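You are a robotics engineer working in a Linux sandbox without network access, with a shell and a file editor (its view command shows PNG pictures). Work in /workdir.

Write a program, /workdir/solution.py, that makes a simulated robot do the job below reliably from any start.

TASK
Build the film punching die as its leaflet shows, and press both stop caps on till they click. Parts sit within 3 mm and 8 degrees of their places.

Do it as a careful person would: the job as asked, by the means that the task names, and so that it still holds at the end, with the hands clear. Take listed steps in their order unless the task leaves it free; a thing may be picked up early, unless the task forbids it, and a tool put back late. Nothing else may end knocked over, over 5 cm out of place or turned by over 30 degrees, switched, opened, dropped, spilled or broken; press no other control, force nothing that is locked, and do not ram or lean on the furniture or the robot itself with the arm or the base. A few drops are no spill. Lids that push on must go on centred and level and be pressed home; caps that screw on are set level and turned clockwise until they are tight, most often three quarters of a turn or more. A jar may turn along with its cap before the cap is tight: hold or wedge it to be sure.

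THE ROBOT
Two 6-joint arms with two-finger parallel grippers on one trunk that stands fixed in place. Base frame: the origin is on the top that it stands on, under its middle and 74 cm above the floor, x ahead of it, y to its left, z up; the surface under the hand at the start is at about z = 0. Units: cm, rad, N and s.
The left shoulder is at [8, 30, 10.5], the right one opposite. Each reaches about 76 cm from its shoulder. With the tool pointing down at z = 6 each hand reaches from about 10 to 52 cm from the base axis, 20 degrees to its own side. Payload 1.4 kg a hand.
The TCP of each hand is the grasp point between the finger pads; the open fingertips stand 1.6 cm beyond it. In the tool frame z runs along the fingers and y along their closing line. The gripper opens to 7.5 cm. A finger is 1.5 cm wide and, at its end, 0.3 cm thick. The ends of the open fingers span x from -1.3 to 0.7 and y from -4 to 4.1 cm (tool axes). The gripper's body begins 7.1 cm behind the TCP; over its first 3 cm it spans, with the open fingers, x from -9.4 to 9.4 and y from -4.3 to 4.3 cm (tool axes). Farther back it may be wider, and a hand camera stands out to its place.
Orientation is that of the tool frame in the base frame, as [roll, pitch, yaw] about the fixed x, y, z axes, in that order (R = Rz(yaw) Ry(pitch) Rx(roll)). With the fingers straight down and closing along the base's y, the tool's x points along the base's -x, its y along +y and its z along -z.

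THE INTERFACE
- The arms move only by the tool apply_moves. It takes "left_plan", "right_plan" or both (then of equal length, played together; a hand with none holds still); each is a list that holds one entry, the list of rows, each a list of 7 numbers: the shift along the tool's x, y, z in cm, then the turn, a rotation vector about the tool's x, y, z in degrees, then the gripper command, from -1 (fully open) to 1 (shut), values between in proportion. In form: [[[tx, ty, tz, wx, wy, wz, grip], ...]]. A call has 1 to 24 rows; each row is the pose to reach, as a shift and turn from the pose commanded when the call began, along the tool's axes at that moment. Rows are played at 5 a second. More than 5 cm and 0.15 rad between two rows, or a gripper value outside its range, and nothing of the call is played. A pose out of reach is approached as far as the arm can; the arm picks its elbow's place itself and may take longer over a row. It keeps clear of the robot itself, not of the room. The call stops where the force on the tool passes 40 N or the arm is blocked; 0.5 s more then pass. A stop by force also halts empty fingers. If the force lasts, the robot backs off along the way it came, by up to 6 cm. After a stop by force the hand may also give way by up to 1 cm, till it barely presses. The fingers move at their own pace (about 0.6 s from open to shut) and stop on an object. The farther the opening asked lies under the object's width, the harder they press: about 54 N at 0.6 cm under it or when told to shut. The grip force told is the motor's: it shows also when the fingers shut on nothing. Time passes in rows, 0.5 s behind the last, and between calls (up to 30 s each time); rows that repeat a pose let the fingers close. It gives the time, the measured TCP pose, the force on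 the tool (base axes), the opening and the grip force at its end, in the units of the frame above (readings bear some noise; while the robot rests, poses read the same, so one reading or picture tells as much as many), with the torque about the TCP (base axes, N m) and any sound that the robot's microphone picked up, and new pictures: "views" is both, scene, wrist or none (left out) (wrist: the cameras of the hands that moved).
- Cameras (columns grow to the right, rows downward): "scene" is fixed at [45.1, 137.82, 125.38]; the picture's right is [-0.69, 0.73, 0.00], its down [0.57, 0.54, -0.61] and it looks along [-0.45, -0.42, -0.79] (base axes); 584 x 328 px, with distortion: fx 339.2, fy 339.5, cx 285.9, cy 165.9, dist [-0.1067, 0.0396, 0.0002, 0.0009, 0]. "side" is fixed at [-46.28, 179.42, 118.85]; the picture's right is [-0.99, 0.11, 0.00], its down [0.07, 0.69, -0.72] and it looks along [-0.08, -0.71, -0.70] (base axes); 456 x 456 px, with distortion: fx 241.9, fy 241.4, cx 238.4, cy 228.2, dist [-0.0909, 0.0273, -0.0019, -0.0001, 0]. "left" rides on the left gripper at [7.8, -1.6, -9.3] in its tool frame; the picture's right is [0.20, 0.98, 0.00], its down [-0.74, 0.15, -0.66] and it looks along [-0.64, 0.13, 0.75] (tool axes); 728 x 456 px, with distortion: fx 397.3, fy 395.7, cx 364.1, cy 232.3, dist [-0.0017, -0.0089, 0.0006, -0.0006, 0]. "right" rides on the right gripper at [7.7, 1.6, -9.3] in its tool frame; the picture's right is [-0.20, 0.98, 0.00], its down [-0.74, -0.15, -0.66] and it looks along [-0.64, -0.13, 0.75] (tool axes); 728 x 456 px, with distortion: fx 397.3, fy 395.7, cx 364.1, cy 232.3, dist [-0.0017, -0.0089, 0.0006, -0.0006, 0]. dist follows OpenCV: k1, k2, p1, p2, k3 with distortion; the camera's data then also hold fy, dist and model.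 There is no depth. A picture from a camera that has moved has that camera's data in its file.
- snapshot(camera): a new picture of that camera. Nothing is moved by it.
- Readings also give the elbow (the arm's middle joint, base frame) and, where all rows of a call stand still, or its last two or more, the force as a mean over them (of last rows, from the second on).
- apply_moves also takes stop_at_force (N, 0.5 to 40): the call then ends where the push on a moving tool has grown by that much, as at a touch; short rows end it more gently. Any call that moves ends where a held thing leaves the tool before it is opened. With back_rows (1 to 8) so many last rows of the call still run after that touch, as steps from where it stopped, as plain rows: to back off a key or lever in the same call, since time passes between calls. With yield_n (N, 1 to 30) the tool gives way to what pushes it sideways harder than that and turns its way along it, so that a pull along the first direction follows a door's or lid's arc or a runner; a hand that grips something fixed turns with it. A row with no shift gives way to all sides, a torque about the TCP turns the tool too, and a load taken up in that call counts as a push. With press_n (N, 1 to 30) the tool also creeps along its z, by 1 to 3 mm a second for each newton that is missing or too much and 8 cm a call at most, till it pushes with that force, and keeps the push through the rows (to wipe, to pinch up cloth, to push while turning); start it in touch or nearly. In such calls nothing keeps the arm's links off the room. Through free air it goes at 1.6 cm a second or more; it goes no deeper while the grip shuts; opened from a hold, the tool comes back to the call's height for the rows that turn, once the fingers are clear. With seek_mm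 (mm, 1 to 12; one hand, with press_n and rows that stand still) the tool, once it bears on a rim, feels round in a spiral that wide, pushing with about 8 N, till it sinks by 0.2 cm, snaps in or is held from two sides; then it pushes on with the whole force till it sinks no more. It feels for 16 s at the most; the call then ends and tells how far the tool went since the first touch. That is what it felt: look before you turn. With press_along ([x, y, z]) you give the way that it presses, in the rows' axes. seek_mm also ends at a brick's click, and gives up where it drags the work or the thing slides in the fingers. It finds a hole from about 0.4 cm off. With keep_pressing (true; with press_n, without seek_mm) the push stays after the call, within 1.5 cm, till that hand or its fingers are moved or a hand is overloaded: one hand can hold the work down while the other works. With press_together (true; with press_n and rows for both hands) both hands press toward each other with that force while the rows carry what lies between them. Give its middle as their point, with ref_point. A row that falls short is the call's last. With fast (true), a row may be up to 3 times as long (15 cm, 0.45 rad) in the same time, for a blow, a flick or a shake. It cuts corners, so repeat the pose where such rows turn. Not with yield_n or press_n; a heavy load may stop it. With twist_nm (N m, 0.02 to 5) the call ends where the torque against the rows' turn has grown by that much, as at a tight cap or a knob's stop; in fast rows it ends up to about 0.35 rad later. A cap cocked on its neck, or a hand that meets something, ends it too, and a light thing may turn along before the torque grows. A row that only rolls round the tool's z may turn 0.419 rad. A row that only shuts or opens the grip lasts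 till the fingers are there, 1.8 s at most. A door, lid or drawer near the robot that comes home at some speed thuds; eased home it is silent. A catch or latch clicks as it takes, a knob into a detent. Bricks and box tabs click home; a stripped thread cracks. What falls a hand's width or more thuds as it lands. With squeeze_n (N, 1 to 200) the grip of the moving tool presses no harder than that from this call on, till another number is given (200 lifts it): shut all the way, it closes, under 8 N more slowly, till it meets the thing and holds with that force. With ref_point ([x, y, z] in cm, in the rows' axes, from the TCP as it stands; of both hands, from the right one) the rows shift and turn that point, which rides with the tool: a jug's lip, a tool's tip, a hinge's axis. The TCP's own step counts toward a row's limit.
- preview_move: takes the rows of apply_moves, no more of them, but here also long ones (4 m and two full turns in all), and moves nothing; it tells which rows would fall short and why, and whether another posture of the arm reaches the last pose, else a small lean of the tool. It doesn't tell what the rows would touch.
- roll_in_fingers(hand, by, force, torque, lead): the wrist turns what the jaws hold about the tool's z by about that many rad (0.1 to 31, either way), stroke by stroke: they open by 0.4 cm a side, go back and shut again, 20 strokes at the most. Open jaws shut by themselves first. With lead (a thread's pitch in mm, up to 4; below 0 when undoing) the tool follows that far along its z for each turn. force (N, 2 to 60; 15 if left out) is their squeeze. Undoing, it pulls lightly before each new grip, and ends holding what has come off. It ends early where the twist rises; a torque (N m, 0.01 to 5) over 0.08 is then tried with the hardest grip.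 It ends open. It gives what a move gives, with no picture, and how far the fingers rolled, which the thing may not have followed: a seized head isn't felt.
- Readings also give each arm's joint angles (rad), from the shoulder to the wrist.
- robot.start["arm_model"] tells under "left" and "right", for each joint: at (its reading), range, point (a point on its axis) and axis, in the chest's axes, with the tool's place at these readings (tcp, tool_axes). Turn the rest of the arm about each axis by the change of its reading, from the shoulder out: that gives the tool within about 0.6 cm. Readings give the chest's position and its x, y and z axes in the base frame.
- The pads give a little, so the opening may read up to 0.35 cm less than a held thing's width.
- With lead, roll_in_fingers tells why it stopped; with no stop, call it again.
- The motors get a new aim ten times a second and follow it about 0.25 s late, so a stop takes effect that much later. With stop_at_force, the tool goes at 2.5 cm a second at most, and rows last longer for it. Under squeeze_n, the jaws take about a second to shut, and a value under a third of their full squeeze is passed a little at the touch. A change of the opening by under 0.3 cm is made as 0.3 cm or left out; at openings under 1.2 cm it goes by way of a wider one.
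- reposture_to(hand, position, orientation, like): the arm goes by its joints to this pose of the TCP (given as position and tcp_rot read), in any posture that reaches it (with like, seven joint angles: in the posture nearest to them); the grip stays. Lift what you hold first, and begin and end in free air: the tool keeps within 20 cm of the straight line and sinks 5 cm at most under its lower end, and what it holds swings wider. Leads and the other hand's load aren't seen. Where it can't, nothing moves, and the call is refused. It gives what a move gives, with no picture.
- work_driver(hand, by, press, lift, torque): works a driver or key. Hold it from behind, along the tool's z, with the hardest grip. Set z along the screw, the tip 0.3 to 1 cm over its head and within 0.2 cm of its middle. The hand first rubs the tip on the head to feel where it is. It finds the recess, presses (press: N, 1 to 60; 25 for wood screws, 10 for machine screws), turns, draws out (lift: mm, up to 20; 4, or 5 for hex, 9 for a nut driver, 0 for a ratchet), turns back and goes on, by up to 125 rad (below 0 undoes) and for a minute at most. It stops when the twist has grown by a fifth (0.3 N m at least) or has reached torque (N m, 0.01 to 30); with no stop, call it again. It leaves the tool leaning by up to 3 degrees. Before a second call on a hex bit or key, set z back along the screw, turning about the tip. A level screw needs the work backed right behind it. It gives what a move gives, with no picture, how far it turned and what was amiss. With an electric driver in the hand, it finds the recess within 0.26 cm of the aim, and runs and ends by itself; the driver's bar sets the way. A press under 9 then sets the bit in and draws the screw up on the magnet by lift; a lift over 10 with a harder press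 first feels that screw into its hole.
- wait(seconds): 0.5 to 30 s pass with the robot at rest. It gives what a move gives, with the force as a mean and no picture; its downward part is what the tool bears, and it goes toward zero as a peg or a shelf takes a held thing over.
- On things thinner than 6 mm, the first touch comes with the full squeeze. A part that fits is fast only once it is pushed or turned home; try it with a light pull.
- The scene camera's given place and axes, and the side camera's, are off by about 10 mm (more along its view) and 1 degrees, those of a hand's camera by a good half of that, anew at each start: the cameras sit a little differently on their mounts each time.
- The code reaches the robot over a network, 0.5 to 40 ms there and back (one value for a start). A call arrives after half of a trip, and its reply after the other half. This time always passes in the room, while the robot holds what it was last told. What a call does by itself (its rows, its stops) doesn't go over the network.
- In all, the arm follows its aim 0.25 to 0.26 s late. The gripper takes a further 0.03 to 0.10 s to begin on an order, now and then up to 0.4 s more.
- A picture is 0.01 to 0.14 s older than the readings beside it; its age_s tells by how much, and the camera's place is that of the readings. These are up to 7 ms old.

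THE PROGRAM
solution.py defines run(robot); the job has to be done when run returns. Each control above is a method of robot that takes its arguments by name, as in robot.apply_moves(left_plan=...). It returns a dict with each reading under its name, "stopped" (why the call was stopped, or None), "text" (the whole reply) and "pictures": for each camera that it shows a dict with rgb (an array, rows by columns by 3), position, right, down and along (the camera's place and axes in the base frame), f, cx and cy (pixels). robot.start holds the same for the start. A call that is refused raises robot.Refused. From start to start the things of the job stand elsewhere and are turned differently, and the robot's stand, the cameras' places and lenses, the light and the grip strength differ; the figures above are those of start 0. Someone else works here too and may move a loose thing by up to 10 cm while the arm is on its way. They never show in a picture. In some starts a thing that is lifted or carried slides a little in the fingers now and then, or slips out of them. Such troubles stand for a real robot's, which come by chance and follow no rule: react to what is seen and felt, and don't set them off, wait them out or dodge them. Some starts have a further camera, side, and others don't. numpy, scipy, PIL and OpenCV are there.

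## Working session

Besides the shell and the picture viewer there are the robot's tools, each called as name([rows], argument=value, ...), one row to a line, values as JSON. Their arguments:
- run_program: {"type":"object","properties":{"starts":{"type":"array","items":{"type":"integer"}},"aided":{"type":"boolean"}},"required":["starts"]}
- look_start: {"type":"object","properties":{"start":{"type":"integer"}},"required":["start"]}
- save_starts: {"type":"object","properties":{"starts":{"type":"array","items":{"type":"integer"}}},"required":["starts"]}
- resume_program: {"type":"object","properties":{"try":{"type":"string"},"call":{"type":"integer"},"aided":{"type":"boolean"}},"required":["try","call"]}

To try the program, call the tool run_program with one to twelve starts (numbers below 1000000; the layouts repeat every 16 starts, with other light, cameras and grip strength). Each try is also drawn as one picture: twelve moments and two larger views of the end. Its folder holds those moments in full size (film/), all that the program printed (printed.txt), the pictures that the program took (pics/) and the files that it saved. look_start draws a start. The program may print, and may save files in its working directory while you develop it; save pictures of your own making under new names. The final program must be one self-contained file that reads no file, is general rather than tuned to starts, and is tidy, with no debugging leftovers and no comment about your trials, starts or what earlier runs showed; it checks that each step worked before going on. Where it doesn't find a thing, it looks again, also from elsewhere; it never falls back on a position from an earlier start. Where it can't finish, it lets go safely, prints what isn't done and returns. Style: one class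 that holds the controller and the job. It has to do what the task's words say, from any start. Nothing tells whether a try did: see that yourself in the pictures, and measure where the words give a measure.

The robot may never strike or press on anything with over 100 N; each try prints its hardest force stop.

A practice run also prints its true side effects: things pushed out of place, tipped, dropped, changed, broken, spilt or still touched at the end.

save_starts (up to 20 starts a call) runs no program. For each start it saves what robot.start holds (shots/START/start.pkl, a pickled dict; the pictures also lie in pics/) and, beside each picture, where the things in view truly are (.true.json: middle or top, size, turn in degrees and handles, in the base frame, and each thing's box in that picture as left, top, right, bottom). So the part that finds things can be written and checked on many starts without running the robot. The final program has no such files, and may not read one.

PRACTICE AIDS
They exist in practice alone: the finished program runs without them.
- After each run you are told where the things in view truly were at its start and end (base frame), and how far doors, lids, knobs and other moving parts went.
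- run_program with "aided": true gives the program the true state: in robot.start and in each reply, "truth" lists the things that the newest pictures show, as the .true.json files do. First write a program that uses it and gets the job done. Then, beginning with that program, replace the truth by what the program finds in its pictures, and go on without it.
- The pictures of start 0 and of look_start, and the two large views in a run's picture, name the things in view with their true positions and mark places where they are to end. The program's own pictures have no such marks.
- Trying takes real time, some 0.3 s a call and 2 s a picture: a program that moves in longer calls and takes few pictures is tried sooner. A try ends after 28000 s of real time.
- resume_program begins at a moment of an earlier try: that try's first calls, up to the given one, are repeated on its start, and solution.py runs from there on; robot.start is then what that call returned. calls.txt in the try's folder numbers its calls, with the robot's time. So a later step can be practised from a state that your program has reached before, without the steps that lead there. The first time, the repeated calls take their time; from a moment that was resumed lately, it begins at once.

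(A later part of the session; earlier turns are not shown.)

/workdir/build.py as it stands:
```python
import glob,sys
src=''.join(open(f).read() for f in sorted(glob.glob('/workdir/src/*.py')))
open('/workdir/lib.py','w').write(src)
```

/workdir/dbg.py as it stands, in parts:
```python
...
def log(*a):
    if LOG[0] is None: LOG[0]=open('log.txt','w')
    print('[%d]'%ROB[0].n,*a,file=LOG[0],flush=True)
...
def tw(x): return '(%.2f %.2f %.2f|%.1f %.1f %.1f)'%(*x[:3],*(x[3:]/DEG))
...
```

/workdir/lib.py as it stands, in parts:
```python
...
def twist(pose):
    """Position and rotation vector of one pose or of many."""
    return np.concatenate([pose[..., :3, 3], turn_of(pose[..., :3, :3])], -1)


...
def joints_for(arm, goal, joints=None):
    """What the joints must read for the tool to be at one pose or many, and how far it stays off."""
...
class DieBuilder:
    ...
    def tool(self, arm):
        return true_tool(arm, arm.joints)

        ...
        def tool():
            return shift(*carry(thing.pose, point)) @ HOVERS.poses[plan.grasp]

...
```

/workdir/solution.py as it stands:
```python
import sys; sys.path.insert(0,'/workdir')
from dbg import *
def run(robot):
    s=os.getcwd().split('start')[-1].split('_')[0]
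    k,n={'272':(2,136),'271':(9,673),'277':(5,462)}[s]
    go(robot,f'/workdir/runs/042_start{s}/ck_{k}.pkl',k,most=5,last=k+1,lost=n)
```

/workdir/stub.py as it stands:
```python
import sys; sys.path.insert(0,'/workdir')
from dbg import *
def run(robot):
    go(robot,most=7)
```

```bash
cd /workdir && cat src/c_vision.py
```

```text
# ---------------------------------------------------------------- fitting edges

PEAKS = 4


def new_view(picture):
    """A picture without its lens distortion."""
    lens = np.array([(picture["f"], 0, picture["cx"]), (0, picture.get("fy", picture["f"]), picture["cy"]), (0, 0, 1)])
    maps = cv2.initUndistortRectifyMap(lens, np.array(picture.get("dist", np.zeros(5)), float), None, lens, picture["rgb"].shape[1::-1], cv2.CV_32FC1)
    axes = Rotation.from_matrix(np.array([picture["right"], picture["down"], picture["along"]]).T).as_matrix()
    return Bag(rgb=cv2.remap(picture["rgb"].astype(np.float32), *maps, cv2.INTER_CUBIC, borderMode=cv2.BORDER_REPLICATE), lens=lens,
               given=frame(axes, picture["position"]))


def project(view, camera, points):
    """Pixels of points, and whether they are in the picture."""
    local = (points - camera[:3, 3]) @ camera[:3, :3] @ view.lens.T
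    pixels = local[..., :2] / np.maximum(local[..., 2:], 1e-3)
    return pixels, (local[..., 2] > 1) & (pixels > 4).all(-1) & (pixels < np.array(view.rgb.shape[1::-1]) - 5).all(-1)


def sample(image, pixels, how=cv2.INTER_LINEAR):
    return cv2.remap(image, pixels.astype(np.float32), None, how, borderMode=cv2.BORDER_REPLICATE)


def in_sight(view, camera, points, blockers, owners=()):
    """Which points a camera sees past the blockers and past the shapes that the points belong to."""
    seen = project(view, camera, points)[1]
    for shapes, margin in ((blockers, 0.06), (owners, -0.02)):
        for shape, pose in shapes:
            seen[seen] = ~hidden(shape, pose, camera[:3, 3], points[seen], margin)
    return seen


def edge_profiles(view, camera, movers, blockers, origin, reach):
    """For each edge sample in sight: how a twist about origin shifts it across its edge, and the
    places and strengths of the picture's clearest edges along that line."""
    points, ways = [], []
    for shape, pose in movers:
        local = edge_samples(shape, carry(inv(pose), camera[:3, 3]))
        points.append(carry(pose, local[0]))
        ways.append(local[1] @ pose[:3, :3].T)
    points, ways = np.vstack(points), np.vstack(ways)
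    seen = in_sight(view, camera, points, blockers, movers)
    points, ways = points[seen], ways[seen]
    steps = np.arange(-2 * reach - 4, 2 * reach + 5) * 0.5
    if not len(points):
        return np.zeros((0, 6)), np.zeros((0, PEAKS)), np.zeros((0, PEAKS))
    pixels = project(view, camera, points)[0]
    slopes = np.stack([(project(view, camera, points + 0.01 * axis)[0] - pixels) / 0.01 for axis in np.eye(3)], -1)
    along = unit((slopes @ ways[:, :, None])[..., 0])
    across = np.c_[-along[:, 1], along[:, 0]]
    pull = (across[:, None] @ slopes)[:, 0]
    jacobian = np.c_[pull @ origin[:3, :3], np.cross(points - origin[:3, 3], pull) @ origin[:3, :3]]
    colour = sum(sample(view.rgb, (pixels + k * along)[:, None] + steps[:, None] * across[:, None], cv2.INTER_CUBIC) for k in (-1, 0, 1)) / 3
    slope = norm(colour[:, 4:] - colour[:, :-4] + colour[:, 3:-1] - colour[:, 1:-3]) / 3
    before, here, after = slope[:, :-2], slope[:, 1:-1], slope[:, 2:]
    contrast = here / (0.02 * norm(colour[:, 3:-3]) + 2.5)
    strength = np.where((here >= before) & (here > after), np.clip(np.log(contrast + 1e-3) / 2 + 0.25, 0, 1), 0)
    place = steps[3:-3] + 0.25 * np.clip((before - after) / np.minimum(before - 2 * here + after, -1e-6), -1, 1)
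    best = np.argsort(-strength, 1)[:, :PEAKS]
    return jacobian, np.take_along_axis(place, best, 1), np.take_along_axis(strength, best, 1)


def fit(sights, origin, spread, seed=0):
    """Moves shapes together till their edges lie on those of the pictures.

    sights are (view, camera pose, movers, blockers), the last two lists of (shape, pose); spread is how far
    the movers may be off (six standard deviations about origin). Gives the move, the twist x that it
    is, its information matrix, the count of edge samples and the share of them that found an edge.
    """
    random = np.random.default_rng(seed)
    prior = np.diag(1 / np.square(spread))
    x = np.zeros(6)

    def measure(reach):
        move = origin @ untwist(x) @ inv(origin)
        rows = [edge_profiles(view, camera, [(shape, move @ pose) for shape, pose in movers], blockers, move @ origin, reach)
                for view, camera, movers, blockers in sights]
        return [np.vstack(part) for part in zip(*rows)]

    def settle(starts, widths):
        """Runs all starts downhill at once on the edges found, and gives the best."""
        pairs = (jacobian[:, :, None] * jacobian[:, None]).reshape(-1, 36)
        for width in widths:
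            miss = place - (starts @ jacobian.T)[..., None]
            match = strength * np.exp(-0.5 * np.square(miss / width))
            weight = match / (match.sum(-1, keepdims=True) + 0.15) / max(0.5, width) ** 2
            info = (weight.sum(-1) @ pairs).reshape(-1, 6, 6)
            slope = (weight * miss).sum(-1) @ jacobian - (x + starts) @ prior
            starts = starts + np.linalg.solve(info + prior, slope[..., None])[..., 0]
        match = np.sqrt(strength) * np.exp(-0.5 * np.square((place - (starts @ jacobian.T)[..., None]) / 0.7))
        best = (match.max(-1).sum(-1) - 0.5 * np.square((x + starts) / spread).sum(-1)).argmax()
        return starts[best], info[best], np.minimum(1.4 * match[best].max(-1), 1).mean()

    failed = Bag(move=np.eye(4), x=np.zeros(6), info=np.zeros((6, 6)), count=0, share=0.0)
    jacobian = measure(2)[0]
    if len(jacobian) < 12:
        return failed
    scale = np.clip(np.sqrt(np.mean(np.square(jacobian * spread).sum(1))), 1, 25)
    for scale in (scale, max(1, scale / 3), 0):
        jacobian, place, strength = measure(int(2.5 * scale) + 4)
        if len(jacobian) < 12:
            return failed
        starts = np.zeros((60 if scale else 1, 6))
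        if scale:
            cover = inv(prior + jacobian.T @ jacobian / (len(jacobian) * (1.5 * scale) ** 2))
            starts[1:] = random.standard_normal((len(starts) - 1, 6)) @ np.linalg.cholesky(cover).T
        step, info, share = settle(starts, np.geomspace(max(1.0, 0.45 * scale), 0.7, 7))
        x = x + step
    return Bag(move=origin @ untwist(x) @ inv(origin), x=x, info=info, count=len(place), share=share)


# ---------------------------------------------------------------- finding things by their colour

COLOURS = ("bench", "pale", "dark", "yellow", "red", "other")


def bench_colour(views):
    logs = np.log(np.concatenate([cv2.blur(view.rgb, (3, 3))[:200:4, ::4].reshape(-1, 3) for view in views]).clip(0) + 8)
    blue = (logs[:, 2] - logs[:, 0] > 0.25) & (logs[:, 2] - logs[:, 1] > 0.05)
    return np.median(logs[blue] if blue.any() else logs, 0)


def colour_labels(view, bench, blockers):
    """For each pixel 1 + its index in COLOURS, or 0 where the blockers (in the camera's frame) hide it."""
    logs = np.log(np.maximum(cv2.GaussianBlur(view.rgb, (0, 0), 0.8), 0) + 8) - bench.astype(np.float32)
    red, green, blue = np.moveaxis(logs, -1, 0)
    warm, light = red - blue, logs.mean(-1)
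    plain = (np.abs(warm) < 0.1) & (np.abs(light) < 0.6)
    light -= np.median(light[plain]) if plain.mean() > 0.05 else 0
    labels = np.select([red - green > 0.9, (warm > 1.1) & (green - blue > 0.55), (light < -1.1) | (light < -0.33) & (warm > 0.12),
                        (warm > 0.25) & (red - green > 0.08), (warm < 0.25) & (green - blue < 0.14)], [5, 4, 3, 2, 1], 6).astype(np.uint8)
    rows, columns = np.mgrid[0:labels.shape[0]:4, 0:labels.shape[1]:4] + 1.5
    rays = 13 * np.c_[columns.ravel(), rows.ravel(), np.ones(rows.size)] @ inv(view.lens).T
    mask = np.any([hidden(shape, pose, np.zeros(3), 1.3 * rays) for shape, pose in blockers], 0).reshape(rows.shape).astype(np.uint8)
    labels[cv2.resize(cv2.dilate(mask, None), labels.shape[::-1], interpolation=cv2.INTER_NEAREST) > 0] = 0
    return labels


def new_grid(low, high, cell):
    return Bag(low=np.array(low, float), cell=cell, size=tuple(int(n) for n in np.subtract(high, low) / cell))


def from_above(view, camera, image, grid, z):
    """An image of a view laid onto a grid at height z (rows along y, columns along x)."""
    back = inv(camera)
    plane = np.array([(grid.cell, 0, grid.low[0]), (0, grid.cell, grid.low[1]), (0, 0, z), (0, 0, 1)])
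    warp = view.lens @ back[:3] @ plane
    out = cv2.warpPerspective(image, warp, grid.size, flags=cv2.INTER_LINEAR | cv2.WARP_INVERSE_MAP)
    depth = warp[2, 0] * np.arange(grid.size[0]) + warp[2, 1] * np.arange(grid.size[1])[:, None] + warp[2, 2]
    out[(depth < 1) | (depth > 60)] = 0
    return out


def colour_map(sights, colour, grid, z, glare=0.0):
    """From 1, where all views that see a cell show this colour, to -1; 0 where none sees it.
    Glare makes any colour pale, so pale may be given a part of a vote."""
    worth = np.zeros((len(COLOURS) + 1, 2), np.float32)
    worth[1:, 1], worth[COLOURS.index("pale") + 1, 0], worth[COLOURS.index(colour) + 1, 0] = 1, glare, 1
    total = sum(from_above(view, camera, worth[view.labels], grid, z) for view, camera in sights)
    return (2 * total[..., 0] - total[..., 1]) / np.maximum(total[..., 1], 1)


def find_outline(chart, grid, outline, turns, most=4, least=0.9):
    """Where an outline covers a patch of a colour map and no more: (score up to 2, x, y, yaw), best first."""
    radius = norm(outline).max()
    half = int((radius + 1) / grid.cell) + 1
    rim = cv2.getStructuringElement(cv2.MORPH_ELLIPSE, (2 * max(2, int(0.5 / grid.cell)) + 1,) * 2)
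    span = np.pi / 2 if turns == 4 else np.pi
    yaws = np.linspace(0, span, int(span * min(radius / 0.2, 10)), endpoint=False) if turns else [0.0]
    best, angle = np.full(chart.shape, -2, np.float32), np.zeros(chart.shape)
    for yaw in yaws:
        inside = np.zeros((2 * half + 1,) * 2, np.uint8)
        corners = outline @ flat(0, 0, yaw)[:2, :2].T / grid.cell
        corners -= 0.4 * unit(corners)
        cv2.fillConvexPoly(inside, np.rint((corners + half) * 16).astype(np.int32), 1, shift=4)
        ring = cv2.dilate(inside, rim) - inside
        score = cv2.filter2D(chart, -1, inside / inside.sum() - ring / ring.sum(), borderType=cv2.BORDER_CONSTANT)
        angle[score > best] = yaw
        best = np.maximum(best, score)
    found = []
    while len(found) < most and best.max() > least:
        row, column = np.unravel_index(best.argmax(), best.shape)
        found.append((best[row, column], *(grid.low + grid.cell * np.array([column, row])), angle[row, column]))
        cv2.circle(best, (int(column), int(row)), int(0.8 * radius / grid.cell) + 2, -2, -1)
    return found


def news_in(view, old):
    """Two layers: how much each pixel both stands out from what is round it and differs from an older view
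    from the same station, and whether both views see past the hand there."""
    plane, size = np.eye(4)[:, [0, 1, 3]], view.labels.shape[::-1]
    warp = old.lens @ inv(old.camera)[:3] @ plane @ inv(view.lens @ inv(view.camera)[:3] @ plane)
    now, then = (np.log(np.maximum(cv2.GaussianBlur(v.rgb, (0, 0), 1.0), 0) + 8) for v in (view, old))
    then = cv2.warpPerspective(then, warp, size, flags=cv2.INTER_LINEAR | cv2.WARP_INVERSE_MAP, borderMode=cv2.BORDER_REPLICATE)
    valid = (view.labels > 0) & (cv2.warpPerspective(old.labels, warp, size, flags=cv2.INTER_NEAREST | cv2.WARP_INVERSE_MAP) > 0)
    then += np.median((now - then)[valid], 0)
    new = np.maximum(now - cv2.dilate(then, np.ones((5, 5))), cv2.erode(then, np.ones((5, 5))) - now).max(-1)
    odd = np.abs(now - cv2.medianBlur((40 * now).astype(np.uint8), 41) / 40).max(-1)
    return np.dstack([np.clip(10 * np.minimum(new, odd) - 0.7, 0, 1) * valid, valid]).astype(np.float32)


def paint(grid, image, outline, pose, value):
    corners = carry(pose, np.c_[outline, np.zeros(len(outline))])[:, :2]
    cv2.fillConvexPoly(image, np.rint((corners - grid.low) / grid.cell).astype(np.int32), value)
```

```bash
cd /workdir && W=190 ./lg 042_start271 | sed -n 30,75p; ls -la runs/042_start271; ls -la runs/042_start271/pics | head; cat rec.py
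```

```text
[113]    >> left hand out of reach, approached as far as the arm can: row 1 (row 1: the arm would meet the robot's body; short by 0.3 cm and 0.0 rad)
[114]    >> left hand out of reach, approached as far as the arm can: row 1 (row 1: the arm would meet the robot's body; short by 0.4 cm and 0.0 rad)
[115]    >> left hand out of reach, approached as far as the arm can: row 1 (row 1: the arm would meet the robot's body; short by 0.4 cm and 0.0 rad)
[116]    >> left hand out of reach, approached as far as the arm can: row 1 (row 1: the arm would meet the robot's body; short by 0.5 cm and 0.0 rad)
[117]    >> left hand out of reach, approached as far as the arm can: row 1 (row 1: the arm would meet the robot's body; short by 0.4 cm and 0.0 rad)
[117] SETBACK the hand does not get to its place
[145] PLAN die plate [ 8.13 14.67] left cost 6.8 pitch -0.17 grasp 8 8 
[156] PICKED width 5.58 hold (0.01 0.00 0.01|0.0 -0.2 0.0)
[157] LOW 32
[158] DROP die plate at [14.87 13.64  6.67] base [27.   10.85]
[160] SETBACK the die plate slipped out of the fingers
[162] SEARCH die plate 0
[172] THINGS [('die plate', 'loose', [14.2, 13.6])]
[175] PLAN die plate [14.22 13.59] left cost 8.5 pitch 0.17 grasp 5 5 
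[187] PICKED width 5.58 hold (-0.03 0.00 0.23|0.0 -0.1 0.0)
[188] LOW 16
[192] SETBACK the hand does not get to its place
[195] PUT ASIDE
[196] SET DOWN
[204]   press 8 dz -0.05 F [-1.2 -0.1  0. ]
[212] PLAN die plate [34.22 38.9 ] left cost 5.1 pitch 0.00 grasp 0 0 
[222] PICKED width 5.58 hold (-0.01 0.00 0.02|0.0 0.1 0.0)
[223] LOW 23
[227]   offset [-0.07  0.06  3.69] hold (0.01 0.05 0.02|-0.1 0.1 -0.1) TRUE [27.6, 10.5, 6.4] yaw -90.0 tilt 0
[230]   offset [-0.    0.01  3.23] hold (0.01 0.05 0.02|-0.1 0.1 -0.1) TRUE [27.5, 10.5, 5.9] yaw -90.0 tilt 0
[233]   offset [-0.01  0.02  2.87] hold (0.01 0.05 0.02|-0.1 0.1 -0.1) TRUE [27.5, 10.5, 5.6] yaw -90.0 tilt 1
[235]   press 10 dz -2.55 F [-0.7  0.1  7.9]
[236]   offset [-0.    0.01  0.03] hold (0.02 0.06 0.02|-0.0 0.0 -0.1) TRUE [27.5, 10.5, 2.7] yaw -90.0 tilt 1
[236] ENTERED
[237]   press 12 dz 0.02 F [-1.6  2.3 -0.2]
[238]   offset [ 0.01  0.02 -0.01] hold (0.01 0.06 -0.01|0.1 0.0 -0.1) TRUE [27.5, 10.5, 2.7] yaw -90.0 tilt 0
[241] HEIGHT die plate 0.0 TRUE [27.5, 10.5, 2.7] yaw -90.0 tilt 0
[243] STEP 3 guide plate t=361 real 561
[245] PLAN guide plate [27.32 31.59] left cost 2.7 pitch 0.00 grasp 0 0 
[257] PICKED width 5.58 hold (-0.10 0.00 -0.11|0.0 -0.1 0.0)
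[258] LOW 19
[259] DROP guide plate at [33.24 22.76  6.58] base [27.06 10.86]
[261] SETBACK the guide plate slipped out of the fingers
[263] SEARCH guide plate 0
[273] THINGS [('guide plate', 'loose', [31.1, 27.0])]
[275] PLAN guide plate [31.14 27.01] left cost 3.7 pitch 0.00 grasp 0 0 
[287] PICKED width 5.58 hold (-0.13 0.00 -0.13|0.0 0.1 0.0)
[288] LOW 15
[292]   offset [-0.15  0.05  2.75] hold (-0.12 0.06 -0.15|-0.0 0.1 0.3) TRUE [27.5, 10.6, 6.3] yaw -90.0 tilt 0
[296]   offset [0.05 0.08 2.2 ] hold (-0.12 0.06 -0.14|-0.0 0.1 0.3) TRUE [27.6, 10.4, 5.8] yaw -90.0 tilt 1
[300]   offset [-0.01 -0.07  1.76] hold (-0.12 0.06 -0.15|-0.0 0.1 0.3) TRUE [27.4, 10.5, 5.3] yaw -90.0 tilt 0
total 1192
drwxr-xr-x   3 agent agent    4096 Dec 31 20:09 .
drwxr-xr-x 169 agent agent    4096 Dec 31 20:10 ..
-rw-r--r--   1 agent agent   26456 Jan  1  1970 calls.txt
-rw-r--r--   1 agent agent   69191 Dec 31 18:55 cases.pkl
-rw-r--r--   1 agent agent 1049579 Jan  1  1970 film.png
-rw-r--r--   1 agent agent   48852 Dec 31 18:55 log.txt
drwxr-xr-x   2 agent agent    4096 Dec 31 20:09 ov
-rw-r--r--   1 agent agent    1191 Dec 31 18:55 printed.txt
-rw-r--r--   1 agent agent      61 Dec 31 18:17 solution.py
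"""recorder and replayer of robot calls"""
import pickle,time,numpy as np
class Recorder:
    def __init__(s,robot,path='calls.pkl'):
        s._r=robot;s.start=robot.start;s.Refused=robot.Refused;s.f=open(path,'wb');pickle.dump(robot.start,s.f);s.n=0;s.last={};s.time=0
    def __getattr__(s,name):
        def call(**k):
            try: r=getattr(s._r,name)(**k)
            except s.Refused as e: r=e
            s.n+=1;pickle.dump((name,k,r if isinstance(r,dict) else str(r)),s.f);s.f.flush()
            if not isinstance(r,dict): raise r
            s.last=r;s.time=r.get('time_s',s.time)
            return r
        return call
class End(BaseException): pass
def calls(d):
    f=open(d+'/calls.pkl','rb');yield pickle.load(f)
    while True:
        try: yield pickle.load(f)
        except EOFError: return
class Replay:
    class Refused(Exception): pass
    def __init__(s,d,strict=False): s.it=calls(d);s.start=next(s.it);s.n=0;s.strict=strict
    def __getattr__(s,name):
        def call(**k):
            while True:
                c=next(s.it,None);s.n+=1
                if c is None: raise End('end of record')
                if c[0]==name: break
                if c[0]=='preview_move': continue
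                raise End(f'call {s.n}: {name} asked, {c[0]} recorded')
            if isinstance(c[2],str): raise s.Refused(c[2])
            return c[2]
        return callls: cannot access 'runs/042_start271/pics': No such file or directory
```

```bash
cd /workdir && sed -n 150,200p runs/042_start271/calls.txt | cut -c1-200; grep -n -E "^\[(18[6-9]|19[0-6])\]" runs/042_start271/log.txt | cut -c1-200; W=190 ./lg 042_start271 | sed -n 18,31p
```

```text
150 206.6 s apply_moves
151 206.7 s snapshot
152 208.1 s apply_moves
153 208.1 s snapshot
154 209.7 s apply_moves
155 212.4 s apply_moves
156 213.6 s apply_moves
157 213.6 s preview_move
158 217.4 s apply_moves
159 219.4 s apply_moves
160 221.4 s apply_moves
161 223.5 s apply_moves
162 225.0 s apply_moves
163 230.4 s apply_moves
164 232.7 s apply_moves
165 232.8 s snapshot
166 234.9 s apply_moves
167 234.9 s snapshot
168 236.9 s apply_moves
169 236.9 s snapshot
170 240.1 s apply_moves
171 243.6 s apply_moves
172 243.6 s snapshot
173 254.3 s apply_moves
174 254.4 s preview_move
175 254.4 s preview_move
176 258.5 s apply_moves
177 259.5 s apply_moves
178 259.5 s snapshot
179 262.0 s apply_moves
180 262.0 s snapshot
181 263.5 s apply_moves
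182 264.4 s apply_moves
183 265.4 s apply_moves
184 265.4 s snapshot
185 267.2 s apply_moves
186 269.9 s apply_moves
187 270.9 s apply_moves
188 270.9 s preview_move
189 274.7 s apply_moves
190 278.8 s apply_moves
191 280.5 s apply_moves
192 282.3 s apply_moves
193 285.2 s apply_moves
194 286.4 s apply_moves
195 288.1 s apply_moves
196 290.2 s preview_move
197 294.7 s apply_moves
198 295.6 s apply_moves
199 295.6 s snapshot
200 297.8 s apply_moves
115:[187] PICKED width 5.58 hold (-0.03 0.00 0.23|0.0 -0.1 0.0)
116:[188] LOW 16
117:[192] SETBACK the hand does not get to its place
118:[195] PUT ASIDE
119:[196] SET DOWN
[87]   offset [ 0.1  -0.06  2.02] hold (0.03 -0.04 -0.14|-0.1 -0.0 -0.0) TRUE [27.6, 5.4, 4.8] yaw -135.0 tilt 0
[91]   offset [-0.03 -0.    1.61] hold (0.03 -0.04 -0.14|-0.0 -0.0 -0.0) TRUE [27.5, 5.5, 4.4] yaw -135.0 tilt 0
[93]   press 10 dz -0.13 F [-1.5 -3.9 -0.5]
[94]   offset [-0.02 -0.    1.16] hold (0.03 -0.05 -0.14|-0.0 -0.0 -0.0) TRUE [27.5, 5.5, 3.9] yaw -135.0 tilt 0
[96]   press 20 dz -0.54 F [0.6 1.2 1.7]
[97]   offset [0.04 0.06 0.02] hold (0.02 -0.06 -0.15|0.0 -0.0 -0.0) TRUE [27.5, 5.5, 2.8] yaw -135.0 tilt 2
[97] ENTERED
[98]   press 20 dz 0.01 F [1.8 0.9 2.1]
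[99]   offset [0.05 0.08 0.02] hold (0.01 -0.06 -0.15|0.0 -0.0 -0.0) TRUE [27.5, 5.5, 2.8] yaw -135.0 tilt 2
[102] HEIGHT dowel -0.12 TRUE [27.5, 5.5, 2.8] yaw -135.0 tilt 2
[104] STEP 2 die plate t=179 real 298
[107] PLAN die plate [ 8.25 14.85] left cost 2.5 pitch 0.00 grasp 0 0 
[113]    >> left hand out of reach, approached as far as the arm can: row 1 (row 1: the arm would meet the robot's body; short by 0.3 cm and 0.0 rad)
[114]    >> left hand out of reach, approached as far as the arm can: row 1 (row 1: the arm would meet the robot's body; short by 0.4 cm and 0.0 rad)
```

```bash
cd /workdir && cat >> dbg.py <<'EOF'
_settle=DieBuilder.settle
def _settle2(s,arm,tool,*a):
    try: return _settle(s,arm,tool,*a)
    except Setback:
        if arm.joints is not None:
            q,m=joints_for(arm,tool,arm.joints);log('SETTLE off',tw(twist(inv(s.tool(arm))@tool)),'at',s.tool(arm)[:3,3],'joints',arm.joints,'aim',arm.aim,'want',q,'miss %.2f'%m)
        raise
DieBuilder.settle=_settle2
EOF
cat t40.py; python3 build.py; cp stub.py solution.py; df -h /workdir | tail -1
```

```text
import sys,glob,pickle
from lib import *
import lib
class Rob:
    def preview_move(s,**k):
        assert len(list(k.values())[0][0])<=24
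        return {'text':'ok'}
for d in sorted(glob.glob('runs/036_start*')):
  for k in (2,3):
    try: n,B=pickle.load(open(f'{d}/ck_{k}.pkl','rb'))
    except Exception as e: continue
    B.robot=Rob();B.make_way=lambda a:None
    for t in B.things: t.kind=KINDS[t.name]
    name,seat,rise=STEPS[k]
    if not B.named(name,'loose'): continue
    th=B.named(name,'loose')[0];place=B.base.pose@seat
    for leg in range(2):
        p=B.plan(th,place,rise);A=p.arm
        tool=shift(z=4.7)@th.pose@GRASPS[name].poses[p.grasp]
        A.joints=joints_for(A,tool)[0];A.aim=joints_for(A,shift(z=.4)@tool)[0];A.hold=inv(GRASPS[name].poses[p.grasp]);A.held=th;th.state='held';A.opening=5.58
        goal=place if p.place.spot is None else p.place.spot
        w=B.low_way(A,goal@inv(A.hold))
        if w:
            P=true_tool(A,np.array(w))@A.hold;st=twist(inv(forward(A,np.array([A.aim]+w[:-1]))[0])@forward(A,np.array(w))[0])
        print(d[5:],name,th.pose[:2,3].round(0),'->',goal[:2,3].round(0),A.hand,None if not w else (len(w),P[len(w)//2,:3,3].round(1),P[-1,:3,3].round(1),'step %.1f %.2f'%(norm(st[:,:3]).max(),norm(st[:,3:]).max()),'tilt %.0f'%(np.arccos(P[:,2,2].min())/DEG)),flush=True)
        A.held=None;th.state='loose';th.pose=goal;th.set_down=True;A.aim=A.joints=HOME
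        if p.place.spot is None: break
/dev/vda        252G  5.4G   76G   7% /
```

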